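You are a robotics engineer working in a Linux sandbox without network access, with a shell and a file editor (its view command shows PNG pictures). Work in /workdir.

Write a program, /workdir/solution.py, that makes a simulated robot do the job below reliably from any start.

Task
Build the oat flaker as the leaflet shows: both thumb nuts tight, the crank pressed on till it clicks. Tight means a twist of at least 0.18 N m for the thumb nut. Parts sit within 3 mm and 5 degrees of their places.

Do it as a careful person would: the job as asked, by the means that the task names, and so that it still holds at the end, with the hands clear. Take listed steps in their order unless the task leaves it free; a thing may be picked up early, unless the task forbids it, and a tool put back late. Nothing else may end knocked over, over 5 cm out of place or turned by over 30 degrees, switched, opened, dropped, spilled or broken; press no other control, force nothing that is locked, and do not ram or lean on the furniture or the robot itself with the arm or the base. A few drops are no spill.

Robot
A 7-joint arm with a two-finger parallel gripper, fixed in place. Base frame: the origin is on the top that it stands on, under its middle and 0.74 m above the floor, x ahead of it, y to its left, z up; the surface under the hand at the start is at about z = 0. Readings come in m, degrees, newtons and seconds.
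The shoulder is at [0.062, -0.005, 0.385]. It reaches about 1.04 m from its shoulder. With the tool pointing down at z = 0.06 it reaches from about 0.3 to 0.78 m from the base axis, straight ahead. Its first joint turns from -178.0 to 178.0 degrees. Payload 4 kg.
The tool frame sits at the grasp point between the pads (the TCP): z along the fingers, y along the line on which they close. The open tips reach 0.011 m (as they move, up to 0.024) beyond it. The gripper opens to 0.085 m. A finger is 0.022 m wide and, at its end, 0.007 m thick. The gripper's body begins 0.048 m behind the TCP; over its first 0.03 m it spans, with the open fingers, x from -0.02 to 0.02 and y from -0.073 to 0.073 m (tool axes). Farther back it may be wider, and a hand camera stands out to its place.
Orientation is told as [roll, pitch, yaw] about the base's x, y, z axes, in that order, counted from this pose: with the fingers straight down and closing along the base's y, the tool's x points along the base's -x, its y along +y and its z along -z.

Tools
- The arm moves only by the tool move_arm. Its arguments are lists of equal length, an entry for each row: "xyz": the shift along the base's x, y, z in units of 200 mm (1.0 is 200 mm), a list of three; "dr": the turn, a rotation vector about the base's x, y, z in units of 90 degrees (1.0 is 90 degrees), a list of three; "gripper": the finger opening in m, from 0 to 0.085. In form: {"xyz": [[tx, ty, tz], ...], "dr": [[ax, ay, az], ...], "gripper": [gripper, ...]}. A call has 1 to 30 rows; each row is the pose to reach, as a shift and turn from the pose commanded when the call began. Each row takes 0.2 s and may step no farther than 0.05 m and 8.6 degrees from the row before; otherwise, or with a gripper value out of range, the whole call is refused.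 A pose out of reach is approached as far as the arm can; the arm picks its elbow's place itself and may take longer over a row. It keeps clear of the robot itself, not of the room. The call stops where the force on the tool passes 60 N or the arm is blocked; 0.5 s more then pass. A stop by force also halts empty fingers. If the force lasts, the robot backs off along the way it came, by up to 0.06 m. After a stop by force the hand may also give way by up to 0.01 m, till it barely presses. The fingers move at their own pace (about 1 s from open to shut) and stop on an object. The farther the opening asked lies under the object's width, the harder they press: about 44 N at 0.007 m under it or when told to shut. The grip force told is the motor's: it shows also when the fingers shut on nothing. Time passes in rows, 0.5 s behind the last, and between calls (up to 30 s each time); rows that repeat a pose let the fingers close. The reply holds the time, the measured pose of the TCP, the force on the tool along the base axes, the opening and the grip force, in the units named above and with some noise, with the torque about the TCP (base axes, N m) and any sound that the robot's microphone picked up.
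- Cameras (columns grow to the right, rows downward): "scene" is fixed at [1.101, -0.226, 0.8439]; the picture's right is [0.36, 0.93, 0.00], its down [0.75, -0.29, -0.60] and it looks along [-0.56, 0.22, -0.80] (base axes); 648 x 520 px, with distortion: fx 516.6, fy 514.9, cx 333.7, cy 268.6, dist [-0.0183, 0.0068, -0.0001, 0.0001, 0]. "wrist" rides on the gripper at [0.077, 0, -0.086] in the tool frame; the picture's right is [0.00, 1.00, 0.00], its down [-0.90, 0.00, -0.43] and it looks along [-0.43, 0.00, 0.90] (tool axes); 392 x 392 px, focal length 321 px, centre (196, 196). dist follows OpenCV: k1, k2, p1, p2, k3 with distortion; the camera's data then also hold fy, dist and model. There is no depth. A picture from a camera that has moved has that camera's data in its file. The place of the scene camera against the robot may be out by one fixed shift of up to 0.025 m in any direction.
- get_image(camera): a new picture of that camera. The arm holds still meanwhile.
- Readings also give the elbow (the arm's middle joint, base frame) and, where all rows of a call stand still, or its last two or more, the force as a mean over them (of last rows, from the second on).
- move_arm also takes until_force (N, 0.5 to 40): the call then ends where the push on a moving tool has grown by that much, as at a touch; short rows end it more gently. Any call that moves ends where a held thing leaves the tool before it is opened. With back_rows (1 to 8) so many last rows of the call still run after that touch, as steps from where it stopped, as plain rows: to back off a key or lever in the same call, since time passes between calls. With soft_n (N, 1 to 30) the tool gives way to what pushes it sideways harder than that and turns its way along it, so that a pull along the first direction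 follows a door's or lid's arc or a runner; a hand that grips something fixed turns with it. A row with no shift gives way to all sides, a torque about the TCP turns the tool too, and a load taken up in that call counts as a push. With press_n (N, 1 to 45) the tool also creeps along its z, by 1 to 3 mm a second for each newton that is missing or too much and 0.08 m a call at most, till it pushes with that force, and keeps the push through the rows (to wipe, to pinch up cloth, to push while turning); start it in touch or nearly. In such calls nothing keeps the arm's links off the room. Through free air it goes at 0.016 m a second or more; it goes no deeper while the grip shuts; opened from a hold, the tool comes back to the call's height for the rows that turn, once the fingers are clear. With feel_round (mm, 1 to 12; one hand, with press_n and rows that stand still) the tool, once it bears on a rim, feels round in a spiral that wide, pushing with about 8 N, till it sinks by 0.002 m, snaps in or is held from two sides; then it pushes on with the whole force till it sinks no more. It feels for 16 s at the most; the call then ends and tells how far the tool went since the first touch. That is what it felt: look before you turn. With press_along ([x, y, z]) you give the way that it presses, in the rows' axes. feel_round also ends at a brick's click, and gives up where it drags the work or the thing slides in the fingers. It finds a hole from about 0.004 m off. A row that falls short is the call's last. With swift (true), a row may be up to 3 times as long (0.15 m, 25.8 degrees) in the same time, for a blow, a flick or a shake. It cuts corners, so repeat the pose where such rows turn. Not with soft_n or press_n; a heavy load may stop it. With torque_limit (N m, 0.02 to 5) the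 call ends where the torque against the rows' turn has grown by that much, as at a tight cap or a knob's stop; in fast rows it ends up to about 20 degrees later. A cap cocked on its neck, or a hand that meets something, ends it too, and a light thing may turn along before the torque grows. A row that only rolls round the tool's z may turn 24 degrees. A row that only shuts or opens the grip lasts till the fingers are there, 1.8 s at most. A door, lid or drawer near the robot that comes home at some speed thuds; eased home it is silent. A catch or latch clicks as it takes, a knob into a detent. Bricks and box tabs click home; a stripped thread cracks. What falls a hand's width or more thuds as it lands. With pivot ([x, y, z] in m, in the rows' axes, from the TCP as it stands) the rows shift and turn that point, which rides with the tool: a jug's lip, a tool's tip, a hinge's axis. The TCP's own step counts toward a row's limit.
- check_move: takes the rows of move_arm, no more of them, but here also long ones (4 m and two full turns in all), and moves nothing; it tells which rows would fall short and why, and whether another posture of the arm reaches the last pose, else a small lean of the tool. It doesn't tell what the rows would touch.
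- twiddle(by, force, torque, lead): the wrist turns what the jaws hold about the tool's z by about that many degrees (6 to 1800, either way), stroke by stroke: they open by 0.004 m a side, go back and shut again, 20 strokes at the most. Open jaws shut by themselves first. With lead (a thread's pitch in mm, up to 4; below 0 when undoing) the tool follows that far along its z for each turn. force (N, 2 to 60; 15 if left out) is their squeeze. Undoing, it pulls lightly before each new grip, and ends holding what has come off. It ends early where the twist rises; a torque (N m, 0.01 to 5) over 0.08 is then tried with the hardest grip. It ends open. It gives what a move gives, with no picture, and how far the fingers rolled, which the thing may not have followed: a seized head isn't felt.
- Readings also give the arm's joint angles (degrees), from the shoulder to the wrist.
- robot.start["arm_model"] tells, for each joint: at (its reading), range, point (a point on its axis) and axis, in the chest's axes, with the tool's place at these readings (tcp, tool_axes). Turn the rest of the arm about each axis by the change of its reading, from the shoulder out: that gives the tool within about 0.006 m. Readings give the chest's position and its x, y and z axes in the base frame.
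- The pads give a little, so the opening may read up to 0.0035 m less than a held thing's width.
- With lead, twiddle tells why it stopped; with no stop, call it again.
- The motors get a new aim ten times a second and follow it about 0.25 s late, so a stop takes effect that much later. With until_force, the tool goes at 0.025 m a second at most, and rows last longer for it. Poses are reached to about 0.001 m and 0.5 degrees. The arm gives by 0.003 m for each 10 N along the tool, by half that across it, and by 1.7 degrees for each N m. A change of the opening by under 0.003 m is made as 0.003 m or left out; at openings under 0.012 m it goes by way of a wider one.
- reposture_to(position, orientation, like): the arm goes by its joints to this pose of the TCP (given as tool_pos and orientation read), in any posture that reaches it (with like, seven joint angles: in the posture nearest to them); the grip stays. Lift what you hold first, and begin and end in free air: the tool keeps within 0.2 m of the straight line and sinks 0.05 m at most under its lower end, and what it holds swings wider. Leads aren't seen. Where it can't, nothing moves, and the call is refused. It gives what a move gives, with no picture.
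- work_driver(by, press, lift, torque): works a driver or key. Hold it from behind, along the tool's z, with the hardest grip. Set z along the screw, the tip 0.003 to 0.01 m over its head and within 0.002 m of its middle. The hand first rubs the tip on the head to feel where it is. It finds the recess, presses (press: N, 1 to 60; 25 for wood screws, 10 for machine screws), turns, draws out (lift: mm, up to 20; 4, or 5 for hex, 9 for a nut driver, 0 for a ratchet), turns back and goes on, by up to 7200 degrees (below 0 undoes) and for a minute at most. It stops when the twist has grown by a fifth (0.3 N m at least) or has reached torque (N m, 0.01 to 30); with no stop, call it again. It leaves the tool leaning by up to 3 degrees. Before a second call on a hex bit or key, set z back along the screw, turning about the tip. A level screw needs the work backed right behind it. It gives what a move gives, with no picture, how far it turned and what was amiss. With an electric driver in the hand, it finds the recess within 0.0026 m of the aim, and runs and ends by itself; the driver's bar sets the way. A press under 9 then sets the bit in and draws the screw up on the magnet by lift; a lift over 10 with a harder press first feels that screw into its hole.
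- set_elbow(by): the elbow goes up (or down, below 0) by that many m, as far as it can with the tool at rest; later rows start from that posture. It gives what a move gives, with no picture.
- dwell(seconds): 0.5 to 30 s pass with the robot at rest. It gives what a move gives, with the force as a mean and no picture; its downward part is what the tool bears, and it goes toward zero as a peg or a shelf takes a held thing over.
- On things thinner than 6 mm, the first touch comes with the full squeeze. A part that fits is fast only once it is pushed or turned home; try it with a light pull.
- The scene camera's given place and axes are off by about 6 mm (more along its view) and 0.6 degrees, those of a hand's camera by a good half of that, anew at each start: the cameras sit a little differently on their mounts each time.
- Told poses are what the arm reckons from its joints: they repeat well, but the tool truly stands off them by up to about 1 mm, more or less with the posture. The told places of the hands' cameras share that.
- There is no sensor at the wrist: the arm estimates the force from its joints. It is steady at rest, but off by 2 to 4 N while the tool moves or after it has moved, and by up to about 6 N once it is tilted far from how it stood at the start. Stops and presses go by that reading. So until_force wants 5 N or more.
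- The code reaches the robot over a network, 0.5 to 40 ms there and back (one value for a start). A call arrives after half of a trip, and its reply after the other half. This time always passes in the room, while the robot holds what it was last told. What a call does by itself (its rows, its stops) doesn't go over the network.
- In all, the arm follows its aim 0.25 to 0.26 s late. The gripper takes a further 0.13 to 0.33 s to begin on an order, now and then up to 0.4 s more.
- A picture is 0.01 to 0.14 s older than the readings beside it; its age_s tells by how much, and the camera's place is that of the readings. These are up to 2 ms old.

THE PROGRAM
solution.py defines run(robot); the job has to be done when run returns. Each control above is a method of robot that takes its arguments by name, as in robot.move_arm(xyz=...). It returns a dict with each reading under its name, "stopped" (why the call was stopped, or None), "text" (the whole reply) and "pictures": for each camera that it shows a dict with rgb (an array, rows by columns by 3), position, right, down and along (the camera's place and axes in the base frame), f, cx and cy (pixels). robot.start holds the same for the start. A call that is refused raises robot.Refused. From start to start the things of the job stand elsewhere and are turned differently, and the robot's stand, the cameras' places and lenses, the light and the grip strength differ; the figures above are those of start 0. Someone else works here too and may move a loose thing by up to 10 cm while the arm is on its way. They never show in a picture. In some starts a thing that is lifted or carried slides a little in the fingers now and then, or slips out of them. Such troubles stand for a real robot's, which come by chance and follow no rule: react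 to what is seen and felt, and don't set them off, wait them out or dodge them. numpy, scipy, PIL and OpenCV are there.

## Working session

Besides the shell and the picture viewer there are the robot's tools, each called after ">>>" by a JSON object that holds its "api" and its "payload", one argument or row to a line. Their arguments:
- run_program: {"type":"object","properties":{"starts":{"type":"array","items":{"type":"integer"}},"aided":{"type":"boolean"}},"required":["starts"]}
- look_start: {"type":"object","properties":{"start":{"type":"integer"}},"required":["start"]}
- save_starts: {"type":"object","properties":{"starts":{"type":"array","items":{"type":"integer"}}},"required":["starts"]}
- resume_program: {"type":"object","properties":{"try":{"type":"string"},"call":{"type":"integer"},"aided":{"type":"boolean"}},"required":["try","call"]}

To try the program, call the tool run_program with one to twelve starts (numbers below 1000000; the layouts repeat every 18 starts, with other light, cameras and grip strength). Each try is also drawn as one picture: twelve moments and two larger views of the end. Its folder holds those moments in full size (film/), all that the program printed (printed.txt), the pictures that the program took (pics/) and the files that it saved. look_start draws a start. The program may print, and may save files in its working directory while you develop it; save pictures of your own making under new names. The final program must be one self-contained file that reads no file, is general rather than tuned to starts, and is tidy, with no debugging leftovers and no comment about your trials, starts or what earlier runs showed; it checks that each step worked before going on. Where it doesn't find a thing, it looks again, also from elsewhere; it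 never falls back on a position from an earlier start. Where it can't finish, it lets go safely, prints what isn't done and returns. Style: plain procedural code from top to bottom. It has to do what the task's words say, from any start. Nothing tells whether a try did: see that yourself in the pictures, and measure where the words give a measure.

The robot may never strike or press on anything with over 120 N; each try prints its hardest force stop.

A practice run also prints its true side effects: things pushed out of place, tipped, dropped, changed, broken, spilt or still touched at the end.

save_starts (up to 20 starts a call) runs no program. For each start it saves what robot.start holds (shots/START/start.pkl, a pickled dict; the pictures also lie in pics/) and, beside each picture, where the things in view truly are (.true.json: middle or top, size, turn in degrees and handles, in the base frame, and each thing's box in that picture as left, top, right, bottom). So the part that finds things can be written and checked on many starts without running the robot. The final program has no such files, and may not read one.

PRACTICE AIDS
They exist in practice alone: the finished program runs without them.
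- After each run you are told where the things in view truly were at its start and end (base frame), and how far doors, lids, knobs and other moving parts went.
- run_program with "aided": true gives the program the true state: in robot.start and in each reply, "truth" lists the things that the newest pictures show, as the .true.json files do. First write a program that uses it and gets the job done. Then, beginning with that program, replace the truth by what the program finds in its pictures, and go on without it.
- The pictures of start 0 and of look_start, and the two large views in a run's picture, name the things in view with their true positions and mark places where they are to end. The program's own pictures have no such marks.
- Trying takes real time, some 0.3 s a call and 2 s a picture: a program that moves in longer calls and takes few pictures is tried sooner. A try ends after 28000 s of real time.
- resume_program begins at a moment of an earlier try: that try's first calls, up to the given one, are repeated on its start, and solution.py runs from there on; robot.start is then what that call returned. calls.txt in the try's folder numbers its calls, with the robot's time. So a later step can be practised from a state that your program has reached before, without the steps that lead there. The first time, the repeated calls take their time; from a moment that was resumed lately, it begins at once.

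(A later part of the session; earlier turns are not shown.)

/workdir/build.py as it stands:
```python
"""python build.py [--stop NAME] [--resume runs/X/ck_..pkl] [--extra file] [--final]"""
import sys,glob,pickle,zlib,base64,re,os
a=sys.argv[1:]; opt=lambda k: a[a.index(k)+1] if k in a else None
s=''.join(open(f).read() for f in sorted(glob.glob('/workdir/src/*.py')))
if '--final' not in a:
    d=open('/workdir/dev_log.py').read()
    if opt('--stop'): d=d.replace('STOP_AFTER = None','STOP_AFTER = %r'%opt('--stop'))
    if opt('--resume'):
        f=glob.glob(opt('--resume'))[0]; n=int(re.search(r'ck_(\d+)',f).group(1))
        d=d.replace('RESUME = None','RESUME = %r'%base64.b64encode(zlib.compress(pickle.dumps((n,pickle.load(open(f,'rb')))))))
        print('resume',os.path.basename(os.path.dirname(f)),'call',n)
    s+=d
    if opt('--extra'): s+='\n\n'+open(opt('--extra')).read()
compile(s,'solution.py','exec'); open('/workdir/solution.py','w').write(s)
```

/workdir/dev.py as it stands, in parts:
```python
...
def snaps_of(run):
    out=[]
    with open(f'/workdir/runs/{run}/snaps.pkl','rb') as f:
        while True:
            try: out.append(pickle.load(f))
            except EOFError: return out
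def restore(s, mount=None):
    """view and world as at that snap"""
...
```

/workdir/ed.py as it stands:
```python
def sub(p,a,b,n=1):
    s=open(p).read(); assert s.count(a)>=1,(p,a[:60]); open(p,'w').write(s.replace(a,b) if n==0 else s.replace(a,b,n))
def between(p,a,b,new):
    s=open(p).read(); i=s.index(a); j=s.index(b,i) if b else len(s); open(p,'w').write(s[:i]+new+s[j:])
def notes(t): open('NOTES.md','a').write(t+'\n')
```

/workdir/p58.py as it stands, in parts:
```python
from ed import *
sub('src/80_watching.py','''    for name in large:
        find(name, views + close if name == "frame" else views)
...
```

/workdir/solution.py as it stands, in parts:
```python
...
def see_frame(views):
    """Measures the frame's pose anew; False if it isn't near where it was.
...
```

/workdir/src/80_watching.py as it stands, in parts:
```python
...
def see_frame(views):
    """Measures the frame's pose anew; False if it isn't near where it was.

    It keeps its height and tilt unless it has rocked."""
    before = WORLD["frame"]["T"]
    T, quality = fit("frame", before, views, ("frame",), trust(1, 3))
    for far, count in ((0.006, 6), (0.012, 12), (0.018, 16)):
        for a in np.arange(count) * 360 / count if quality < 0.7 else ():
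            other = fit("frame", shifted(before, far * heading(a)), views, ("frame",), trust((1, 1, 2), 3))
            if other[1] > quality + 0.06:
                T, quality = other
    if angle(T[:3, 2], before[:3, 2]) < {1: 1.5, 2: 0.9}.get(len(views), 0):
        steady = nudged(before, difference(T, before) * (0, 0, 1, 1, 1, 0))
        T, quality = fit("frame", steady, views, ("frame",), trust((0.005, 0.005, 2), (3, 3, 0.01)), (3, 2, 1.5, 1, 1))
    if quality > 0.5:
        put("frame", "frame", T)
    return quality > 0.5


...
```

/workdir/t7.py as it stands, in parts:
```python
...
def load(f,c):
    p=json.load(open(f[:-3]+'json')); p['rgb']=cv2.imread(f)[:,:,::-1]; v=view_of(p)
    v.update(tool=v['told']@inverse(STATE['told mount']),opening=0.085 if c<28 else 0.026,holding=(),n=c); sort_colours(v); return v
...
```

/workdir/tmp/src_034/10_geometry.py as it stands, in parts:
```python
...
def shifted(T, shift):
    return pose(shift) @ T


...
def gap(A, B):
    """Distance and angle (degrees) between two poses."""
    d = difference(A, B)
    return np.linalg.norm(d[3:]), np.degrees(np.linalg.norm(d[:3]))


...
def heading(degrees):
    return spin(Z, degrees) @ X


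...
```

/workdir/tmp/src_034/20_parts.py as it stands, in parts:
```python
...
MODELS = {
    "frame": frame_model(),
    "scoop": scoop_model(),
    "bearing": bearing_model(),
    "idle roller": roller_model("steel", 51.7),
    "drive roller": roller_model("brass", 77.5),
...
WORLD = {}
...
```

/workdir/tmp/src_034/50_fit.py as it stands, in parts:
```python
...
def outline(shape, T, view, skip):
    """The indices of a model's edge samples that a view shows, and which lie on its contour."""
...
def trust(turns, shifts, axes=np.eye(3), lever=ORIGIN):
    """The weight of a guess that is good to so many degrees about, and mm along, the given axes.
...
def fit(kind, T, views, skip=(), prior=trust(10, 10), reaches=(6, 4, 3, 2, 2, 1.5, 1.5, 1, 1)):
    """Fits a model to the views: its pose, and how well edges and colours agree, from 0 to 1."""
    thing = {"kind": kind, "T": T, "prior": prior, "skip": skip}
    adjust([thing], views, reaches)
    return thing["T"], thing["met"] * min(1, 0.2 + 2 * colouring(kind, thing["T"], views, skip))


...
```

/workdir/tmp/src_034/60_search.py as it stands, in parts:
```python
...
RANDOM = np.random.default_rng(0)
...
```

```bash
cd /workdir && cat > t56.py <<'EOF'
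exec(open('dev.py').read())
import sys,collections
rows=pickle.load(open('tmp/single.pkl','rb')); by=collections.defaultdict(dict)
for r in rows: by[r[0]][r[1]]=r
out=[]
for run in sorted(by)[int(sys.argv[1])::2]:
    for s in snaps_of(run):
        r=by[run].get(s['n'])
        if not r or (r[2] not in ('scoop','crank') and r[3] and s['n']%4): continue
        v=restore(s); B=WORLD['frame']['T']
        n=outline(MODELS['frame'],B,v,('frame',))[1].sum()
        T,q=fit('frame',B,[v],('frame',),trust(1,3))
        far=[fit('frame',shifted(B,d*heading(RANDOM.uniform(0,360))),[v],('frame',),trust(1,3))[1] for d in (0.015,0.04)]
        out.append((r,int(n),q,1e3*gap(T,B)[0],far))
pickle.dump(out,open(f'tmp/single_{sys.argv[1]}.pkl','wb'))
EOF
while pgrep -f t42.py >/dev/null; do sleep 10; done; cat tmp/t42_0.txt tmp/t42_1.txt
```

```text
Still running in the background as job /tmp/bash_jobs.1000/4732db6c4a0f (pid 19286).
```

```bash
cd /workdir; pgrep -af "t42.py" | cut -c1-100; cat tmp/t42_0.txt tmp/t42_1.txt
```

```text
025_0 48s mean 0.845 
025_10 38s mean 0.872  bridge:0.85**6mm**
025_13 43s mean 0.879  nut 2:0.66**7mm**
025_2 32s mean 0.903 
025_5 34s mean 0.884 
025_7 33s mean 0.891 
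026_38 32s mean 0.921 
026_41 33s mean 0.894 
026_45 35s mean 0.886 
026_47 45s mean 0.902 
026_49 39s mean 0.862  bridge:0.85**8mm**
026_52 34s mean 0.908 
027_54 36s mean 0.904 
027_57 38s mean 0.862 
027_59 42s mean 0.854 
027_63 33s mean 0.912 
027_66 35s mean 0.896 
027_68 35s mean 0.865 
025_1 36s mean 0.908 
025_11 34s mean 0.892 
025_16 44s mean 0.889 
025_3 30s mean 0.907 
025_6 39s mean 0.899 
025_8 31s mean 0.916 
026_40 38s mean 0.888 
026_42 35s mean 0.897 
026_46 41s mean 0.902 
026_48 32s mean 0.894 
026_50 34s mean 0.886 
026_53 30s mean 0.921 
027_56 30s mean 0.915 
027_58 28s mean 0.912 
027_60 31s mean 0.910 
027_65 31s mean 0.912 
027_67 41s mean 0.872  bridge:0.90**7mm**
027_70 32s mean 0.892 
```

```bash
cd /workdir && (timeout 560 python t56.py 0 > tmp/a.txt 2>&1 &); timeout 560 python t56.py 1; sleep 15; cat tmp/a.txt; python - <<'EOF'
import pickle,numpy as np
o=pickle.load(open('tmp/single_0.pkl','rb'))+pickle.load(open('tmp/single_1.pkl','rb'))
for kind in ('scoop','crank','other'):
    s=[x for x in o if (x[0][2] if x[0][2] in ('scoop','crank') else 'other')==kind]
    P=lambda a:np.round(np.percentile(a,[0,2,10,50,90,98,100]),2)
    print(kind,len(s),'n',P([x[1] for x in s]),'\n  q',P([x[2] for x in s]),'\n  shift',P([x[3] for x in s]),'\n  q15',P([x[4][0] for x in s]),'\n  q40',P([x[4][1] for x in s]))
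for r,n,q,sh,far in o:
    if q<0.5 or sh>3.2 or r[5]>3.5: print(r[0][:3],r[0][9:],r[1],r[2],'n',n,'q %.2f local shift %.1f'%(q,sh),'was: shift %.1f err %.1f'%r[4:])
EOF
```

```text
scoop 92 n [ 12.    21.28  26.1   55.    81.7  211.9  228.  ] 
  q [0.37 0.43 0.6  0.83 0.92 0.94 0.95] 
  shift [0.27 0.39 0.62 1.34 2.43 3.28 5.53] 
  q15 [0.11 0.15 0.25 0.4  0.64 0.83 0.91] 
  q40 [0.   0.   0.03 0.16 0.36 0.49 0.53]
crank 81 n [110.  121.  132.  166.  380.  488.8 497. ] 
  q [0.18 0.48 0.67 0.78 0.86 0.87 0.88] 
  shift [0.24 0.34 0.6  1.36 2.91 3.71 4.2 ] 
  q15 [0.11 0.12 0.26 0.42 0.55 0.67 0.68] 
  q40 [0.05 0.05 0.09 0.16 0.32 0.47 0.54]
other 179 n [ 350.    389.12  480.    720.    889.2   960.64 1010.  ] 
  q [0.18 0.57 0.76 0.83 0.88 0.9  0.94] 
  shift [0.16 0.25 0.38 0.78 1.43 2.13 3.  ] 
  q15 [0.07 0.12 0.19 0.35 0.47 0.52 0.58] 
  q40 [0.03 0.05 0.07 0.15 0.28 0.36 0.43]
027 54 103 scoop n 26 q 0.47 local shift 1.4 was: shift 1.2 err 1.9
027 63 236 keeper 2 n 738 q 0.24 local shift 1.0 was: shift 0.9 err 1.5
027 63 628 hopper n 889 q 0.18 local shift 1.0 was: shift 0.8 err 1.2
027 63 632 hopper n 836 q 0.18 local shift 0.2 was: shift 0.2 err 1.4
027 63 710 crank n 152 q 0.32 local shift 2.1 was: shift 1.7 err 1.6
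027 63 713 crank n 166 q 0.18 local shift 0.9 was: shift 0.5 err 1.3
029 75 666 crank n 161 q 0.87 local shift 3.4 was: shift 2.7 err 1.9
029 79 50 scoop n 33 q 0.70 local shift 1.3 was: shift 1.3 err 3.7
029 79 525 crank n 165 q 0.70 local shift 3.7 was: shift 3.8 err 3.0
029 85 598 crank n 158 q 0.73 local shift 3.2 was: shift 3.1 err 1.8
034 100 71 scoop n 23 q 0.37 local shift 0.5 was: shift 0.4 err 2.5
034 105 68 scoop n 29 q 0.54 local shift 0.7 was: shift 7.1 err 9.3
034 94 87 scoop n 26 q 0.65 local shift 0.6 was: shift 8.4 err 10.0
034 94 125 scoop n 40 q 0.51 local shift 0.6 was: shift 8.6 err 9.7
034 94 161 scoop n 106 q 0.69 local shift 5.5 was: shift 2.8 err 2.0
034 94 165 scoop n 54 q 0.47 local shift 1.2 was: shift 0.1 err 1.9
027 56 603 crank n 176 q 0.79 local shift 2.4 was: shift 2.6 err 3.8
027 56 607 crank n 181 q 0.86 local shift 1.8 was: shift 1.7 err 4.2
027 58 117 scoop n 68 q 0.80 local shift 3.2 was: shift 2.6 err 3.0
027 60 551 crank n 247 q 0.79 local shift 4.2 was: shift 4.6 err 2.8
029 77 692 crank n 142 q 0.75 local shift 2.2 was: shift 2.4 err 4.1
029 77 738 crank n 148 q 0.75 local shift 3.3 was: shift 3.2 err 4.1
029 87 49 scoop n 29 q 0.59 local shift 0.7 was: shift 7.5 err 9.3
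029 87 140 scoop n 18 q 0.43 local shift 3.6 was: shift 3.7 err 4.4
029 87 175 scoop n 50 q 0.83 local shift 3.0 was: shift 3.1 err 3.5
029 87 179 scoop n 22 q 0.79 local shift 2.0 was: shift 4.2 err 3.8
029 87 219 scoop n 50 q 0.43 local shift 1.1 was: shift 19.0 err 17.9
029 87 303 scoop n 48 q 0.79 local shift 3.0 was: shift 3.5 err 3.8
029 87 306 scoop n 22 q 0.76 local shift 2.8 was: shift 3.6 err 3.6
034 103 567 crank n 139 q 0.71 local shift 3.6 was: shift 0.0 err 1.0
034 103 597 crank n 365 q 0.62 local shift 3.7 was: shift 1.1 err 1.8
034 91 182 drive roller n 350 q 0.47 local shift 0.2 was: shift 0.0 err 1.2
```

```bash
cd /workdir && python - <<'EOF'
from ed import *
sub('src/80_watching.py','''    It keeps its height and tilt unless it has rocked."""
    before = WORLD["frame"]["T"]
''','''    It keeps its height and tilt unless it has rocked. A lone picture of a mere corner of it changes nothing."""
    before = WORLD["frame"]["T"]
    if len(views) == 1 and outline(MODELS["frame"], before, views[0], ("frame",))[1].sum() < 100:
        return True
''')
notes('see_frame: lone view with <100 contour samples ignored')
EOF
awk 'length>120' src/*.py; sed -n '/INSTALL keeper/,/INSTALL bridge/p' runs/034_start98/log.txt | cut -c1-160 | sed -n 1,60p
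```

```text
352s #191 INSTALL keeper 1
358s #195    recognise keeper 1 q=1.01 ('[402.6 -73.3 20.0]', 'up [0.0 -0.0 10.0]')
358s #195   locate keeper 1 True turn[-0.2 -0.2 180.0] shift[-0.3 0.6 -0.3] ERR[0.6 -0.3 0.0] tilt 0/0
358s #195   plan keeper 1 cost 7.1 x1 w16 G[0.0 -0.0 -20.7] dir[0.0 0.0 10.0] tilts 0,0 open 30 10s
383s #202    feel left 0.8 F [1.5 1.1 0.4]
386s #205    grip q=0.80 turn[0.0 -0.0 -0.0] shift[-1.3 -0.2 -0.0] ERR[1.4 0.7 -0.6] tilt 180/0
386s #205   take keeper 1 True w 0.0159 F 31.9
400s #210    grip q=0.75 turn[-0.0 0.0 0.0] shift[-0.1 -0.1 -0.0] ERR[-1.1 1.1 -0.2] tilt 180/0
400s #210    frame True turn[-0.0 -0.0 -0.1] shift[0.3 -1.1 -0.0] ERR[-0.3 0.6 -0.0] tilt 0/0
403s #213    feel left 0.5 F [0.4 1.4 2.0]
403s #214    grip q=0.77 turn[-0.0 -0.0 -0.0] shift[0.1 -0.1 -0.0] ERR[-1.0 0.8 -0.6] tilt 180/0
403s #214    frame True turn[-0.0 -0.0 -0.1] shift[0.3 0.2 0.0] ERR[-0.5 0.3 -0.0] tilt 0/0
405s #217    move_arm stopped: stopped in row 13: the force on the tool changed by as much as F [0.9, 1.1, 1.9] w 0.0159 {}
408s #217    feel left 2.7 F [0.9 1.1 1.9]
408s #217   bring_to_seat True
411s #219   let_go None
415s #223    frame True turn[-0.0 -0.0 0.1] shift[-0.2 0.4 0.0] ERR[0.2 0.8 -0.7] tilt 0/0
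415s #223   check_seat keeper 1 True turn[0.0 0.0 0.0] shift[0.2 -0.0 0.0] seen turn[-0.1 1.0 -0.0] shift[0.2 -0.0 0.2] ERR[0.8 -0.5 0.2] tilt 180/0
415s #223 INSTALLED keeper 1
415s #223 INSTALL keeper 2
421s #227    recognise keeper 2 q=1.03 ('[633.3 183.1 20.0]', 'up [0.0 0.0 10.0]')
421s #227   locate keeper 2 True turn[0.8 0.9 -179.9] shift[-1.1 -0.1 -0.3] ERR[0.3 -0.9 0.0] tilt 0/0
421s #227   plan keeper 2 cost 7.1 x1 w16 G[0.0 0.0 32.7] dir[0.0 0.0 -10.0] tilts 0,0 open 30 4s
439s #233    feel left 0.4 F [0.1 1.1 1.4]
442s #236    grip q=0.81 turn[0.0 -0.0 -0.1] shift[-1.9 -0.2 -0.0] ERR[1.2 0.8 -0.1] tilt 0/0
442s #236   take keeper 2 True w 0.0159 F 31.6
454s #241    grip q=0.79 turn[0.0 0.0 0.0] shift[-0.2 -0.1 -0.0] ERR[-0.9 1.2 -0.1] tilt 0/0
454s #241    frame True turn[-0.0 -0.0 0.0] shift[0.3 -0.6 -0.0] ERR[-0.3 0.2 -0.0] tilt 0/0
456s #243    feel left 0.6 F [0.8 0.1 0.7]
456s #244    grip q=0.74 turn[0.0 -0.0 0.0] shift[0.1 -0.1 -0.0] ERR[-1.1 0.6 0.1] tilt 0/0
456s #244    frame True turn[-0.0 0.0 0.0] shift[0.2 0.1 0.0] ERR[-0.4 0.1 -0.0] tilt 0/0
458s #247    move_arm stopped: stopped in row 8: the force on the tool changed by as much as  F [1.0, 1.4, 1.2] w 0.0159 {}
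460s #247    feel left 20.5 F [1.0 1.4 1.2]
460s #248    move_arm stopped: stopped in row 3: it sank and bears again, or is held from two F [-0.1, 1.5, 1.8] w 0.0159 {'the tool went since the first touch'
460s #248      moved (tool axes) turn[-0.2 0.2 0.0] shift[-1.7 -1.3 10.0]
465s #249    grip q=0.82 turn[0.0 -0.0 -0.0] shift[0.0 -0.1 -0.0] ERR[-0.7 0.4 -0.0] tilt 0/0
465s #250    move_arm stopped: stopped in row 3: the force on the tool changed by as much as  F [0.4, 2.3, -0.6] w 0.0159 {}
466s #250    feel left 10.1 F [0.4 2.3 -0.6]
466s #251    move_arm stopped: None F [0.2, 0.0, 5.5] w 0.0159 {'the tool went since the first touch': [0.0011, 0.0021, -0.0015]}
466s #251      moved (tool axes) turn[1.6 -2.3 0.6] shift[2.3 1.5 1.7]
485s #252    feel left 2.9 F [1.0 -0.3 1.7]
485s #253    grip q=0.74 turn[0.0 -0.0 -0.0] shift[0.0 -0.1 -0.0] ERR[-0.9 0.9 -0.1] tilt 2/5
486s #254    feel left 0.8 F [-0.3 0.1 3.0]
486s #255    move_arm stopped: stopped in row 3: the force on the tool changed by as much as  F [0.1, 0.4, 0.2] w 0.0159 {}
487s #255    feel left 10.0 F [0.1 0.4 0.2]
487s #256    move_arm stopped: None F [1.9, -0.6, 8.1] w 0.0159 {'the tool went since the first touch': [0.0006, 0.0002, -0.0008]}
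487s #256      moved (tool axes) turn[-0.0 -0.3 1.8] shift[0.3 0.8 0.9]
504s #257    move_arm stopped: stopped in row 3: the force on the tool changed by as much as  F [1.7, -0.6, 0.5] w 0.0159 {}
505s #257    feel left 3.1 F [1.7 -0.6 0.5]
505s #258    grip q=0.74 turn[0.0 -3.1 -0.1] shift[-1.1 -0.1 -0.5] ERR[-1.3 0.5 0.5] tilt 3/4
506s #259    feel left 1.4 F [2.6 -1.4 3.5]
506s #260    move_arm stopped: stopped in row 3: the force on the tool changed by as much as  F [-0.5, 0.2, 9.3] w 0.0075 {}
507s #260    feel left 14.0 F [-0.5 0.2 9.3]
507s #260   bring_to_seat False
507s #261    move_arm stopped: stopped in row 7: the held thing left the tool; the commanded  F [0.0, 1.6, 0.7] w 0.0 {}
509s #261    feel left 17.2 F [0.0 1.6 0.7]
509s #261   put_aside None
513s #265    frame True turn[-0.0 0.0 0.3] shift[-0.1 -0.2 -0.0] ERR[-0.2 -0.1 0.1] tilt 0/0
513s #265   locate_frame None
520s #269    frame True turn[-0.0 -0.0 -0.0] shift[0.2 0.1 0.0] ERR[-0.3 0.1 0.1] tilt 0/0
```

```bash
cd /workdir && python build.py --final && cp solution.py tmp/final_035.py && cp -r src tmp/src_035 && diff tmp/final_030.py solution.py; python - <<'EOF'
exec(open('dev.py').read())
for s in snaps_of('034_start94'):
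    if s['n'] in (83,87,125,161):
        v=restore(s); B=WORLD['frame']['T']; print(s['n'],see_frame([v]),round(1e3*gap(B,WORLD['frame']['T'])[0],1))
from ed import *
notes('Run 035 launched (FINAL build tmp/final_035.py, unaided; 127,133,134,138,141,143,131,136,139,128,132,142)')
EOF
```

```text
793a794,795
>     for name in ("white", "steel"):  # where all is blown out, nothing speaks for or against them
>         maps[name] = np.maximum(maps[name], 0.5 * ramp(view["rgb"].min(-1), 238, 248))
1659,1660c1661,1662
<             ways = [(pose(out * MM * X) @ turn(X, a), [(34 - out, 0, 0), (22 - out, 0, 0)], out + 2 + abs(a) / 60)
<                     for a in range(-90, 91, 15) for out in (-2, 0.5, 3, 6)]
---
>             ways = [(pose(out * MM * X) @ turn(X, a), [(34 - out, 0, 0), (22 - out, 0, 0)], cost + abs(a) / 60)
>                     for a in range(-90, 91, 15) for out, cost in ((0.5, 2.5), (2, 5.5), (3.5, 8), (6, 12))]
1763c1765,1766
<             found = max(found, recognise(name, place, views), key=lambda result: result["score"])
---
>             if np.linalg.norm(place - centre) < 0.14:
>                 found = max(found, recognise(name, place, views), key=lambda result: result["score"])
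1844c1847
<     It keeps its height and tilt unless it has rocked."""
---
>     It keeps its height and tilt unless it has rocked. A lone picture of a mere corner of it changes nothing."""
1845a1849,1850
>     if len(views) == 1 and outline(MODELS["frame"], before, views[0], ("frame",))[1].sum() < 100:
>         return True
1903c1908
<     return -4.5 * MM < width() - STATE["held"]["width"] < 3 * MM
---
>     return max(STATE["held"]["width"] - 4.5 * MM, MM) < width() < STATE["held"]["width"] + 3 * MM
1920c1925,1927
<     """Picks a part up; False if it isn't in the hand afterwards."""
---
>     """Picks a part up; False if it isn't in the hand afterwards.
> 
>     The fingers pass beside the crank's arm and then move up to it, to stay off the frame when the crank goes home."""
1930c1937
<     way_down = shifted(goal, -2.5 * MM * T[:3, 0] * (kind == "crank"))  # past the crank's arm
---
>     way_down = shifted(goal, -2.5 * MM * T[:3, 0] * (kind == "crank"))
1934c1941
<             feel(shifted(goal, -MM * T[:3, 0]), MM, 6)
---
>             feel(shifted(goal, 1.6 * MM * T[:3, 0]), MM, 6)
2058c2065,2066
<         if count and feel(aim(shift), 5 * MM) > 2.5 * MM or not holding():
---
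>         left = feel(aim(shift), 5 * MM) if count else 0
>         if left > (2.5 if STATE["reply"].get("stopped") else 5) * MM or not holding():
2273c2281
<     """Pushes the held crank along the shaft until it clicks; False if it isn't even on the shaft.
---
>     """Pushes the held crank along the shaft until it clicks; False if it doesn't, and a light pull draws it off.
2275c2283
<     After the click the roller is eased back to the middle of its end play."""
---
>     The roller is eased back to the middle of its end play."""
2280,2286c2288,2290
<             move(shifted(tool(), -2 * MM * along))
<             return True
<     here = shifted(tool(), -MM * along)
<     move(here)
<     borne = feel(shifted(here, -6 * MM * Z), 1.5 * MM, 6) > 2 * MM
<     move(here)
<     return borne and holding()
---
>             break
>     move(shifted(tool(), -2 * MM * along))
>     return STATE["clicked"] or holding() and feel(shifted(tool(), -12 * MM * along), 1.5 * MM, 6) > 4 * MM
2353c2357
<         fast = kind != "crank" or STATE["clicked"] or push_home(home)
---
>         fast = True
83 True 0.0
87 True 0.0
125 True 0.0
161 True 2.7
```

>>> {"api": "run_program", "payload": {
  "starts": [127,133,134,138,141,143,131,136,139,128,132,142],
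  "aided": false
}}

```text
start 127: the program ran to its end; ended at 1237 s after 518 calls; force stops 0; side effects: none; picture: runs/035_start127/film.png
truly, at the start (base frame, m): flaker frame middle [0.475, 0.085, 0.076], turned 44.0 degrees; flake scoop middle [0.199, -0.19, 0.032], turned 44.0 degrees; bearing bar middle [0.425, -0.071, 0.025], turned -132.0 degrees; keeper bar middle [0.42, 0.204, 0.02], turned -137.0 degrees; bearing bar middle [0.634, 0.094, 0.022], turned -165.0 degrees; keeper bar middle [0.716, 0.247, 0.02], turned -28.0 degrees; drive roller middle [0.679, 0.288, 0.029], turned -46.0 degrees; idle roller middle [0.277, -0.106, 0.029], turned -46.0 degrees; bridge plate middle [0.287, 0.013, 0.026], turned 44.0 degrees; hopper middle [0.473, 0.284, 0.047], turned 147.0 degrees; hopper lid middle [0.587, 0.349, 0.03], turned -143.0 degrees; thumb nut middle [0.316, -0.157, 0.021], turned -35.0 degrees; thumb nut middle [0.551, 0.255, 0.021], turned 166.0 degrees; crank handle middle [0.688, 0.399, 0.024], turned 134.0 degrees; flaker board middle [0.457, 0.103, 0.011], turned 44.0 degrees; flaker leaflet middle [0.288, 0.312, 0.133], turned 46.0 degrees
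truly, at the end (base frame, m): flaker frame middle [0.475, 0.085, 0.076], turned 44.0 degrees; flake scoop middle [0.485, 0.075, 0.048], turned 44.0 degrees; bearing bar middle [0.505, 0.115, 0.095], turned -136.0 degrees; keeper bar middle [0.445, 0.055, 0.112], turned -136.0 degrees; bearing bar middle [0.444, 0.056, 0.095], turned -136.0 degrees; keeper bar middle [0.505, 0.115, 0.112], turned -136.0 degrees; drive roller middle [0.494, 0.083, 0.101], turned -46.0 degrees; bridge plate middle [0.474, 0.085, 0.122], turned 44.0 degrees; hopper middle [0.474, 0.087, 0.151], turned 120.0 degrees; hopper lid middle [0.474, 0.087, 0.193], turned -166.0 degrees; thumb nut middle [0.505, 0.114, 0.133], turned -8.0 degrees; thumb nut middle [0.445, 0.056, 0.133], turned 149.0 degrees; crank handle middle [0.55, 0.136, 0.076], turned -46.0 degrees; flaker board middle [0.457, 0.103, 0.011], turned 44.0 degrees; flaker leaflet middle [0.288, 0.312, 0.133], turned 46.0 degrees
The oat flaker is built.

start 133: the program ran to its end; ended at 1343 s after 561 calls; force stops 0; side effects: none; picture: runs/035_start133/film.png
truly, at the start (base frame, m): flaker frame middle [0.48, 0.313, 0.076], turned -29.0 degrees; flake scoop middle [0.428, -0.04, 0.032], turned 90.0 degrees; bearing bar middle [0.304, 0.296, 0.025], turned -134.0 degrees; keeper bar middle [0.506, 0.13, 0.02], turned -20.0 degrees; bearing bar middle [0.285, 0.454, 0.025], turned -86.0 degrees; keeper bar middle [0.455, 0.527, 0.02], turned 90.0 degrees; drive roller middle [0.423, 0.638, 0.029], turned 0.0 degrees; idle roller middle [0.423, 0.075, 0.029], turned 0.0 degrees; bridge plate middle [0.345, 0.165, 0.026], turned 90.0 degrees; hopper middle [0.281, 0.561, 0.047], turned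 -69.0 degrees; hopper lid middle [0.514, 0.675, 0.03], turned 150.0 degrees; thumb nut middle [0.534, -0.02, 0.013], turned -86.0 degrees; thumb nut middle [0.336, 0.64, 0.021], turned 85.0 degrees; crank handle middle [0.35, 0.721, 0.024], turned 180.0 degrees; flaker leaflet middle [0.119, 0.375, 0.133], turned 90.0 degrees
truly, at the end (base frame, m): flaker frame middle [0.48, 0.313, 0.076], turned -29.0 degrees; flake scoop middle [0.475, 0.3, 0.048], turned -29.0 degrees; bearing bar middle [0.443, 0.334, 0.095], turned 151.0 degrees; keeper bar middle [0.443, 0.333, 0.112], turned -29.0 degrees; bearing bar middle [0.516, 0.292, 0.095], turned -29.0 degrees; keeper bar middle [0.516, 0.292, 0.112], turned 151.0 degrees; idle roller middle [0.487, 0.327, 0.101], turned -120.0 degrees; bridge plate middle [0.48, 0.313, 0.122], turned -29.0 degrees; hopper middle [0.481, 0.314, 0.151], turned -112.0 degrees; hopper lid middle [0.481, 0.315, 0.193], turned 124.0 degrees; thumb nut middle [0.444, 0.334, 0.133], turned -60.0 degrees; thumb nut middle [0.517, 0.293, 0.133], turned 35.0 degrees; crank handle middle [0.552, 0.255, 0.076], turned 61.0 degrees; flaker leaflet middle [0.119, 0.375, 0.133], turned 90.0 degrees
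The keeper has slipped out of the fingers.
The oat flaker is built.

start 134: the program ran to its end; ended at 1408 s after 601 calls; force stops 0; side effects: none; picture: runs/035_start134/film.png
truly, at the start (base frame, m): flaker frame middle [0.452, 0.083, 0.076], turned -172.0 degrees; flake scoop middle [0.208, -0.193, 0.032], turned 44.0 degrees; bearing bar middle [0.161, -0.089, 0.025], turned 89.0 degrees; keeper bar middle [0.402, -0.073, 0.02], turned -159.0 degrees; bearing bar middle [0.564, 0.192, 0.025], turned 43.0 degrees; keeper bar middle [0.633, 0.184, 0.02], turned 44.0 degrees; drive roller middle [0.69, 0.284, 0.029], turned -46.0 degrees; idle roller middle [0.286, -0.108, 0.029], turned -46.0 degrees; bridge plate middle [0.297, 0.01, 0.026], turned 44.0 degrees; hopper middle [0.519, 0.302, 0.047], turned 112.0 degrees; hopper lid middle [0.576, 0.39, 0.025], turned -87.0 degrees; thumb nut middle [0.354, -0.174, 0.021], turned 120.0 degrees; thumb nut middle [0.792, 0.265, 0.021], turned 149.0 degrees; crank handle middle [0.699, 0.394, 0.024], turned 134.0 degrees; flaker leaflet middle [0.267, 0.305, 0.133], turned 45.0 degrees; flaker board middle [0.468, 0.1, 0.011], turned 44.0 degrees
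truly, at the end (base frame, m): flaker frame middle [0.452, 0.083, 0.076], turned -172.0 degrees; flake scoop middle [0.448, 0.096, 0.048], turned -173.0 degrees; bearing bar middle [0.41, 0.078, 0.095], turned -172.0 degrees; keeper bar middle [0.41, 0.077, 0.112], turned -173.0 degrees; bearing bar middle [0.494, 0.089, 0.095], turned -172.0 degrees; keeper bar middle [0.493, 0.089, 0.112], turned -173.0 degrees; drive roller middle [0.436, 0.097, 0.101], turned -82.0 degrees; idle roller middle [0.454, 0.068, 0.101], turned -83.0 degrees; bridge plate middle [0.452, 0.083, 0.122], turned 8.0 degrees; hopper middle [0.452, 0.083, 0.151], turned 84.0 degrees; hopper lid middle [0.451, 0.083, 0.193], turned -131.0 degrees; thumb nut middle [0.493, 0.088, 0.133], turned 145.0 degrees; thumb nut middle [0.41, 0.077, 0.133], turned 126.0 degrees; crank handle middle [0.36, 0.087, 0.076], turned -65.0 degrees; flaker leaflet middle [0.267, 0.305, 0.133], turned 45.0 degrees; flaker board middle [0.468, 0.1, 0.011], turned 44.0 degrees
The keeper has slipped out of the fingers.
The nut has slipped out of the fingers.
The oat flaker is built.

start 138: the program ran to its end; ended at 1387 s after 565 calls; force stops 0; side effects: none; picture: runs/035_start138/film.png
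truly, at the start (base frame, m): flaker frame middle [0.565, -0.076, 0.076], turned -165.0 degrees; flake scoop middle [0.812, -0.361, 0.032], turned 135.0 degrees; bearing bar middle [0.89, -0.329, 0.025], turned 49.0 degrees; keeper bar middle [0.681, -0.191, 0.02], turned 135.0 degrees; bearing bar middle [0.175, 0.028, 0.008], turned 63.0 degrees; keeper bar middle [0.433, 0.062, 0.02], turned 135.0 degrees; drive roller middle [0.332, 0.119, 0.029], turned 45.0 degrees; idle roller middle [0.727, -0.283, 0.029], turned 45.0 degrees; bridge plate middle [0.608, -0.273, 0.026], turned 135.0 degrees; hopper middle [0.422, -0.141, 0.047], turned 22.0 degrees; hopper lid middle [0.355, -0.07, 0.03], turned 24.0 degrees; thumb nut middle [0.483, -0.223, 0.021], turned -49.0 degrees; thumb nut middle [0.323, 0.225, 0.021], turned 120.0 degrees; crank handle middle [0.222, 0.127, 0.024], turned -135.0 degrees; flaker leaflet middle [0.346, -0.322, 0.133], turned 132.0 degrees; flaker board middle [0.518, -0.103, 0.011], turned 135.0 degrees
truly, at the end (base frame, m): flaker frame middle [0.565, -0.076, 0.076], turned -165.0 degrees; flake scoop middle [0.563, -0.062, 0.048], turned -166.0 degrees; bearing bar middle [0.606, -0.066, 0.095], turned -165.0 degrees; keeper bar middle [0.605, -0.066, 0.112], turned 15.0 degrees; bearing bar middle [0.525, -0.087, 0.095], turned 15.0 degrees; keeper bar middle [0.524, -0.087, 0.112], turned 15.0 degrees; drive roller middle [0.548, -0.066, 0.101], turned 105.0 degrees; idle roller middle [0.569, -0.092, 0.101], turned 105.0 degrees; bridge plate middle [0.565, -0.076, 0.122], turned -165.0 degrees; hopper middle [0.566, -0.077, 0.151], turned 29.0 degrees; hopper lid middle [0.567, -0.077, 0.193], turned 28.0 degrees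; thumb nut middle [0.606, -0.066, 0.133], turned -36.0 degrees; thumb nut middle [0.524, -0.087, 0.133], turned 47.0 degrees; crank handle middle [0.473, -0.083, 0.076], turned 104.0 degrees; flaker leaflet middle [0.346, -0.322, 0.133], turned 132.0 degrees; flaker board middle [0.518, -0.103, 0.011], turned 135.0 degrees
The bearing has slipped out of the fingers.
The oat flaker is built.

start 141: the program ran to its end; ended at 1277 s after 536 calls; force stops 0; side effects: none; picture: runs/035_start141/film.png
truly, at the start (base frame, m): flaker frame middle [0.4, -0.325, 0.076], turned 0.0 degrees; flake scoop middle [0.01, -0.328, 0.032], turned 0.0 degrees; bearing bar middle [0.46, -0.184, 0.025], turned -160.0 degrees; keeper bar middle [0.071, -0.232, 0.02], turned -82.0 degrees; bearing bar middle [0.558, -0.364, 0.025], turned 64.0 degrees; keeper bar middle [0.349, -0.198, 0.02], turned 80.0 degrees; drive roller middle [0.688, -0.323, 0.029], turned -90.0 degrees; idle roller middle [0.125, -0.323, 0.029], turned -90.0 degrees; bridge plate middle [0.215, -0.245, 0.026], turned 0.0 degrees; hopper middle [0.564, -0.215, 0.047], turned -111.0 degrees; hopper lid middle [0.674, -0.209, 0.03], turned -14.0 degrees; thumb nut middle [0.222, -0.319, 0.021], turned 98.0 degrees; thumb nut middle [0.423, -0.419, 0.021], turned -42.0 degrees; crank handle middle [0.772, -0.25, 0.024], turned 90.0 degrees; flaker leaflet middle [0.4, -0.02, 0.133], turned 0.0 degrees; flaker board middle [0.4, -0.3, 0.011], turned 0.0 degrees
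truly, at the end (base frame, m): flaker frame middle [0.4, -0.325, 0.076], turned 0.0 degrees; flake scoop middle [0.402, -0.34, 0.048], turned 0.0 degrees; bearing bar middle [0.443, -0.326, 0.095], turned 180.0 degrees; keeper bar middle [0.358, -0.326, 0.112], turned 0.0 degrees; bearing bar middle [0.358, -0.326, 0.095], turned 0.0 degrees; keeper bar middle [0.443, -0.325, 0.112], turned 0.0 degrees; drive roller middle [0.414, -0.342, 0.101], turned -90.0 degrees; idle roller middle [0.402, -0.31, 0.101], turned -90.0 degrees; bridge plate middle [0.4, -0.325, 0.122], turned 0.0 degrees; hopper middle [0.401, -0.326, 0.151], turned -132.0 degrees; hopper lid middle [0.401, -0.326, 0.193], turned -35.0 degrees; thumb nut middle [0.358, -0.325, 0.133], turned 94.0 degrees; thumb nut middle [0.442, -0.325, 0.133], turned -28.0 degrees; crank handle middle [0.491, -0.34, 0.076], turned 90.0 degrees; flaker leaflet middle [0.4, -0.02, 0.133], turned 0.0 degrees; flaker board middle [0.4, -0.3, 0.011], turned 0.0 degrees
The oat flaker is built.

start 143: the program ran to its end; ended at 418 s after 213 calls; force stops 0; side effects: none; picture: runs/035_start143/film.png
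truly, at the start (base frame, m): flaker frame middle [0.586, -0.09, 0.076], turned -36.0 degrees; flake scoop middle [0.812, -0.38, 0.032], turned 132.0 degrees; bearing bar middle [0.654, -0.166, 0.025], turned 132.0 degrees; keeper bar middle [0.689, -0.204, 0.02], turned 132.0 degrees; bearing bar middle [0.502, -0.24, 0.025], turned 48.0 degrees; keeper bar middle [0.422, 0.151, 0.02], turned -145.0 degrees; drive roller middle [0.353, 0.119, 0.029], turned 42.0 degrees; idle roller middle [0.731, -0.298, 0.029], turned 42.0 degrees; bridge plate middle [0.613, -0.284, 0.026], turned 132.0 degrees; hopper middle [0.373, -0.017, 0.047], turned 4.0 degrees; hopper lid middle [0.248, 0.005, 0.025], turned -52.0 degrees; thumb nut middle [0.799, -0.232, 0.021], turned 80.0 degrees; thumb nut middle [0.412, -0.099, 0.021], turned 106.0 degrees; crank handle middle [0.243, 0.132, 0.024], turned -138.0 degrees; flaker board middle [0.529, -0.11, 0.011], turned 132.0 degrees; flaker leaflet middle [0.401, -0.36, 0.133], turned 138.0 degrees
truly, at the end (base frame, m): flaker frame middle [0.586, -0.09, 0.076], turned -36.0 degrees; flake scoop middle [0.578, -0.1, 0.048], turned -36.0 degrees; bearing bar middle [0.552, -0.066, 0.096], turned 144.0 degrees; keeper bar middle [0.689, -0.204, 0.02], turned 132.0 degrees; bearing bar middle [0.621, -0.114, 0.096], turned 145.0 degrees; keeper bar middle [0.422, 0.151, 0.02], turned -145.0 degrees; drive roller middle [0.589, -0.11, 0.101], turned 55.0 degrees; idle roller middle [0.595, -0.077, 0.101], turned 55.0 degrees; bridge plate middle [0.613, -0.284, 0.026], turned 132.0 degrees; hopper middle [0.373, -0.017, 0.047], turned 4.0 degrees; hopper lid middle [0.247, 0.005, 0.025], turned -52.0 degrees; thumb nut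 middle [0.799, -0.232, 0.021], turned 80.0 degrees; thumb nut middle [0.412, -0.099, 0.021], turned 106.0 degrees; crank handle middle [0.243, 0.132, 0.024], turned -138.0 degrees; flaker board middle [0.529, -0.11, 0.011], turned 132.0 degrees; flaker leaflet middle [0.401, -0.36, 0.133], turned 138.0 degrees
Stopped: the frame is lost. Not fitted: drive roller, keeper 1, keeper 2, bridge, nut 1, nut 2, hopper, lid, crank

start 131: the program ran to its end; ended at 1309 s after 537 calls; force stops 0; side effects: flaker nut1 on the floor; picture: runs/035_start131/film.png
truly, at the start (base frame, m): flaker frame middle [0.389, 0.298, 0.076], turned -23.0 degrees; flake scoop middle [0.429, -0.09, 0.032], turned 90.0 degrees; bearing bar middle [0.509, 0.002, 0.025], turned 79.0 degrees; keeper bar middle [0.529, 0.134, 0.018], turned -123.0 degrees; bearing bar middle [0.531, 0.553, 0.022], turned 91.0 degrees; keeper bar middle [0.397, 0.749, 0.008], turned 4.0 degrees; drive roller middle [0.423, 0.588, 0.029], turned 0.0 degrees; idle roller middle [0.423, 0.025, 0.029], turned 0.0 degrees; bridge plate middle [0.345, 0.115, 0.026], turned 90.0 degrees; hopper middle [0.299, 0.443, 0.047], turned 99.0 degrees; hopper lid middle [0.3, 0.59, 0.03], turned -77.0 degrees; thumb nut middle [0.333, -0.072, 0.021], turned -47.0 degrees; thumb nut middle [0.265, 0.523, 0.013], turned -94.0 degrees; crank handle middle [0.35, 0.672, 0.024], turned -180.0 degrees; flaker board middle [0.4, 0.3, 0.011], turned 90.0 degrees; flaker leaflet middle [0.132, 0.373, 0.133], turned 95.0 degrees
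truly, at the end (base frame, m): flaker frame middle [0.389, 0.298, 0.076], turned -23.0 degrees; flake scoop middle [0.384, 0.285, 0.048], turned -23.0 degrees; bearing bar middle [0.427, 0.282, 0.095], turned 157.0 degrees; keeper bar middle [0.35, 0.315, 0.112], turned -23.0 degrees; bearing bar middle [0.351, 0.315, 0.096], turned 157.0 degrees; keeper bar middle [0.428, 0.282, 0.112], turned -23.0 degrees; drive roller middle [0.395, 0.279, 0.101], turned -114.0 degrees; idle roller middle [0.395, 0.313, 0.101], turned -114.0 degrees; bridge plate middle [0.389, 0.298, 0.122], turned -23.0 degrees; hopper middle [0.299, 0.443, 0.047], turned 98.0 degrees; hopper lid middle [0.3, 0.59, 0.03], turned -77.0 degrees; thumb nut middle [0.428, 0.282, 0.133], turned -2.0 degrees; crank handle middle [0.35, 0.672, 0.024], turned 180.0 degrees; flaker board middle [0.4, 0.3, 0.011], turned 90.0 degrees; flaker leaflet middle [0.132, 0.373, 0.133], turned 95.0 degrees
The nut has slipped out of the fingers.
Stopped: the nut was not found. Not fitted: nut 2, hopper, lid, crank

start 136: the program ran to its end; ended at 1369 s after 592 calls; force stops 0; side effects: none; picture: runs/035_start136/film.png
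truly, at the start (base frame, m): flaker frame middle [0.538, -0.084, 0.076], turned 134.0 degrees; flake scoop middle [0.811, -0.363, 0.032], turned 134.0 degrees; bearing bar middle [0.444, -0.179, 0.025], turned 121.0 degrees; keeper bar middle [0.682, -0.191, 0.02], turned 134.0 degrees; bearing bar middle [0.375, 0.21, 0.025], turned 80.0 degrees; keeper bar middle [0.332, -0.011, 0.02], turned -35.0 degrees; drive roller middle [0.337, 0.122, 0.029], turned 44.0 degrees; idle roller middle [0.727, -0.284, 0.029], turned 44.0 degrees; bridge plate middle [0.609, -0.273, 0.026], turned 134.0 degrees; hopper middle [0.401, -0.132, 0.047], turned -144.0 degrees; hopper lid middle [0.271, 0.053, 0.03], turned 167.0 degrees; thumb nut middle [0.597, -0.013, 0.021], turned -70.0 degrees; thumb nut middle [0.552, 0.062, 0.013], turned 136.0 degrees; crank handle middle [0.226, 0.131, 0.024], turned -136.0 degrees
truly, at the end (base frame, m): flaker frame middle [0.538, -0.085, 0.076], turned 134.0 degrees; flake scoop middle [0.548, -0.075, 0.048], turned 134.0 degrees; bearing bar middle [0.508, -0.055, 0.095], turned -46.0 degrees; keeper bar middle [0.567, -0.115, 0.112], turned 134.0 degrees; bearing bar middle [0.567, -0.116, 0.095], turned 134.0 degrees; keeper bar middle [0.509, -0.054, 0.112], turned -46.0 degrees; drive roller middle [0.539, -0.064, 0.101], turned 44.0 degrees; bridge plate middle [0.539, -0.085, 0.122], turned 134.0 degrees; hopper middle [0.537, -0.085, 0.151], turned -150.0 degrees; hopper lid middle [0.538, -0.085, 0.193], turned 144.0 degrees; thumb nut middle [0.567, -0.115, 0.133], turned -149.0 degrees; thumb nut middle [0.509, -0.054, 0.133], turned -18.0 degrees; crank handle middle [0.485, -0.01, 0.076], turned -136.0 degrees
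The oat flaker is built.

start 139: the program ran to its end; ended at 1570 s after 692 calls; force stops 0; side effects: none; picture: runs/035_start139/film.png
truly, at the start (base frame, m): flaker frame middle [0.569, 0.002, 0.076], turned 146.0 degrees; flake scoop middle [0.826, -0.291, 0.032], turned 135.0 degrees; bearing bar middle [0.526, -0.188, 0.025], turned -144.0 degrees; keeper bar middle [0.629, -0.317, 0.006], turned -134.0 degrees; bearing bar middle [0.464, 0.096, 0.025], turned -50.0 degrees; keeper bar middle [0.274, 0.083, 0.02], turned -85.0 degrees; drive roller middle [0.343, 0.185, 0.029], turned 45.0 degrees; idle roller middle [0.741, -0.213, 0.029], turned 45.0 degrees; bridge plate middle [0.622, -0.205, 0.026], turned 135.0 degrees; hopper middle [0.398, 0.022, 0.047], turned -53.0 degrees; hopper lid middle [0.44, -0.092, 0.03], turned -32.0 degrees; thumb nut middle [0.82, -0.14, 0.01], turned 20.0 degrees; thumb nut middle [0.417, 0.271, 0.013], turned 133.0 degrees; crank handle middle [0.232, 0.192, 0.024], turned -135.0 degrees; flaker leaflet middle [0.34, -0.246, 0.133], turned 138.0 degrees; flaker board middle [0.53, -0.035, 0.011], turned 135.0 degrees
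truly, at the end (base frame, m): flaker frame middle [0.569, 0.002, 0.076], turned 145.0 degrees; flake scoop middle [0.577, 0.014, 0.048], turned 145.0 degrees; bearing bar middle [0.604, -0.023, 0.095], turned -35.0 degrees; keeper bar middle [0.604, -0.022, 0.112], turned -35.0 degrees; bearing bar middle [0.534, 0.025, 0.095], turned -35.0 degrees; keeper bar middle [0.535, 0.026, 0.112], turned 145.0 degrees; drive roller middle [0.567, 0.022, 0.101], turned 55.0 degrees; idle roller middle [0.559, -0.011, 0.101], turned 55.0 degrees; bridge plate middle [0.569, 0.003, 0.122], turned 145.0 degrees; hopper middle [0.568, 0.002, 0.151], turned -60.0 degrees; hopper lid middle [0.568, 0.002, 0.193], turned -27.0 degrees; thumb nut middle [0.604, -0.022, 0.133], turned 13.0 degrees; thumb nut middle [0.535, 0.026, 0.133], turned 66.0 degrees; crank handle middle [0.502, 0.064, 0.076], turned -125.0 degrees; flaker leaflet middle [0.34, -0.246, 0.133], turned 138.0 degrees; flaker board middle [0.53, -0.035, 0.011], turned 135.0 degrees
The keeper has slipped out of the fingers.
The bridge has slipped out of the fingers.
The oat flaker is built.

start 128: the program ran to its end; ended at 1364 s after 587 calls; force stops 0; side effects: none; picture: runs/035_start128/film.png
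truly, at the start (base frame, m): flaker frame middle [0.597, -0.042, 0.075], turned -108.0 degrees; flake scoop middle [0.809, -0.39, 0.032], turned 99.0 degrees; bearing bar middle [0.473, -0.159, 0.025], turned -176.0 degrees; keeper bar middle [0.522, -0.244, 0.02], turned -27.0 degrees; bearing bar middle [0.399, -0.059, 0.025], turned 41.0 degrees; keeper bar middle [0.463, 0.084, 0.02], turned 147.0 degrees; drive roller middle [0.336, 0.103, 0.029], turned 45.0 degrees; idle roller middle [0.733, -0.296, 0.029], turned 45.0 degrees; bridge plate middle [0.615, -0.287, 0.026], turned 135.0 degrees; hopper middle [0.378, -0.122, 0.047], turned 59.0 degrees; hopper lid middle [0.254, 0.02, 0.03], turned -152.0 degrees; thumb nut middle [0.695, -0.424, 0.021], turned 99.0 degrees; thumb nut middle [0.378, 0.143, 0.021], turned -160.0 degrees; crank handle middle [0.225, 0.111, 0.024], turned -135.0 degrees; flaker leaflet middle [0.317, -0.284, 0.133], turned 135.0 degrees; flaker board middle [0.523, -0.117, 0.011], turned 135.0 degrees
truly, at the end (base frame, m): flaker frame middle [0.571, -0.064, 0.076], turned -108.0 degrees; flake scoop middle [0.557, -0.062, 0.048], turned -108.0 degrees; bearing bar middle [0.583, -0.025, 0.095], turned -108.0 degrees; keeper bar middle [0.558, -0.104, 0.112], turned 72.0 degrees; bearing bar middle [0.558, -0.105, 0.095], turned 72.0 degrees; keeper bar middle [0.583, -0.024, 0.112], turned 72.0 degrees; drive roller middle [0.552, -0.072, 0.101], turned 162.0 degrees; idle roller middle [0.586, -0.068, 0.101], turned -17.0 degrees; bridge plate middle [0.57, -0.064, 0.122], turned -108.0 degrees; hopper middle [0.571, -0.064, 0.151], turned 80.0 degrees; hopper lid middle [0.571, -0.064, 0.193], turned -155.0 degrees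; thumb nut middle [0.558, -0.104, 0.133], turned 135.0 degrees; thumb nut middle [0.583, -0.024, 0.133], turned 152.0 degrees; crank handle middle [0.53, -0.146, 0.076], turned -18.0 degrees; flaker leaflet middle [0.317, -0.284, 0.133], turned 135.0 degrees; flaker board middle [0.523, -0.117, 0.011], turned 135.0 degrees
The oat flaker is built.

start 132: the program ran to its end; ended at 1500 s after 648 calls; force stops 0; side effects: none; picture: runs/035_start132/film.png
truly, at the start (base frame, m): flaker frame middle [0.487, -0.405, 0.075], turned -91.0 degrees; flake scoop middle [0.06, -0.328, 0.032], turned 0.0 degrees; bearing bar middle [0.327, -0.389, 0.025], turned -131.0 degrees; keeper bar middle [0.148, -0.219, 0.02], turned 120.0 degrees; bearing bar middle [0.643, -0.357, 0.025], turned -176.0 degrees; keeper bar middle [0.746, -0.424, 0.019], turned -20.0 degrees; drive roller middle [0.738, -0.323, 0.029], turned -90.0 degrees; idle roller middle [0.175, -0.323, 0.029], turned -90.0 degrees; bridge plate middle [0.265, -0.245, 0.026], turned 0.0 degrees; hopper middle [0.495, -0.182, 0.047], turned 167.0 degrees; hopper lid middle [0.704, -0.201, 0.03], turned 142.0 degrees; thumb nut middle [0.079, -0.437, 0.013], turned -177.0 degrees; thumb nut middle [0.607, -0.189, 0.021], turned 10.0 degrees; crank handle middle [0.822, -0.25, 0.024], turned 90.0 degrees; flaker board middle [0.45, -0.3, 0.011], turned 0.0 degrees; flaker leaflet middle [0.482, -0.019, 0.133], turned 2.0 degrees
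truly, at the end (base frame, m): flaker frame middle [0.484, -0.365, 0.076], turned -91.0 degrees; flake scoop middle [0.47, -0.365, 0.048], turned -91.0 degrees; bearing bar middle [0.485, -0.323, 0.095], turned -91.0 degrees; keeper bar middle [0.484, -0.323, 0.112], turned -91.0 degrees; bearing bar middle [0.484, -0.407, 0.095], turned -91.0 degrees; keeper bar middle [0.483, -0.407, 0.112], turned 89.0 degrees; drive roller middle [0.469, -0.379, 0.101], turned 179.0 degrees; idle roller middle [0.5, -0.365, 0.101], turned 179.0 degrees; bridge plate middle [0.484, -0.365, 0.122], turned 89.0 degrees; hopper middle [0.485, -0.365, 0.151], turned 145.0 degrees; hopper lid middle [0.485, -0.365, 0.193], turned 112.0 degrees; thumb nut middle [0.483, -0.407, 0.133], turned 41.0 degrees; thumb nut middle [0.484, -0.323, 0.133], turned -29.0 degrees; crank handle middle [0.469, -0.456, 0.076], turned 0.0 degrees; flaker board middle [0.45, -0.299, 0.011], turned 0.0 degrees; flaker leaflet middle [0.482, -0.019, 0.133], turned 2.0 degrees
The bridge has slipped out of the fingers.
The bridge has slipped out of the fingers.
The oat flaker is built.

start 142: the program ran to its end; ended at 1703 s after 785 calls; force stops 0; side effects: none; picture: runs/035_start142/film.png
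truly, at the start (base frame, m): flaker frame middle [0.431, 0.393, 0.075], turned 100.0 degrees; flake scoop middle [0.834, 0.32, 0.032], turned 179.0 degrees; bearing bar middle [0.644, 0.409, 0.025], turned 93.0 degrees; keeper bar middle [0.758, 0.179, 0.02], turned -158.0 degrees; bearing bar middle [0.32, 0.353, 0.025], turned 179.0 degrees; keeper bar middle [0.408, 0.186, 0.02], turned -139.0 degrees; drive roller middle [0.156, 0.323, 0.029], turned 89.0 degrees; idle roller middle [0.719, 0.316, 0.029], turned 89.0 degrees; bridge plate middle [0.628, 0.239, 0.026], turned 179.0 degrees; hopper middle [0.271, 0.217, 0.047], turned 16.0 degrees; hopper lid middle [0.188, 0.262, 0.03], turned 1.0 degrees; thumb nut middle [0.863, 0.444, 0.007], turned -73.0 degrees; thumb nut middle [0.044, 0.341, 0.021], turned -35.0 degrees; crank handle middle [0.072, 0.251, 0.024], turned -91.0 degrees; flaker board middle [0.444, 0.296, 0.011], turned 179.0 degrees
truly, at the end (base frame, m): flaker frame middle [0.428, 0.357, 0.076], turned 100.0 degrees; flake scoop middle [0.442, 0.358, 0.048], turned 99.0 degrees; bearing bar middle [0.421, 0.399, 0.095], turned 100.0 degrees; keeper bar middle [0.421, 0.398, 0.112], turned -80.0 degrees; bearing bar middle [0.436, 0.315, 0.095], turned 100.0 degrees; keeper bar middle [0.436, 0.315, 0.112], turned -80.0 degrees; drive roller middle [0.442, 0.372, 0.101], turned 10.0 degrees; idle roller middle [0.413, 0.352, 0.101], turned 10.0 degrees; bridge plate middle [0.427, 0.357, 0.122], turned -80.0 degrees; hopper middle [0.428, 0.358, 0.151], turned 8.0 degrees; hopper lid middle [0.429, 0.358, 0.193], turned -19.0 degrees; thumb nut middle [0.435, 0.315, 0.133], turned 161.0 degrees; thumb nut middle [0.421, 0.398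, 0.133], turned -168.0 degrees; crank handle middle [0.427, 0.448, 0.076], turned -170.0 degrees; flaker board middle [0.444, 0.296, 0.011], turned 179.0 degrees
The nut has slipped out of the fingers.
The oat flaker is built.
```

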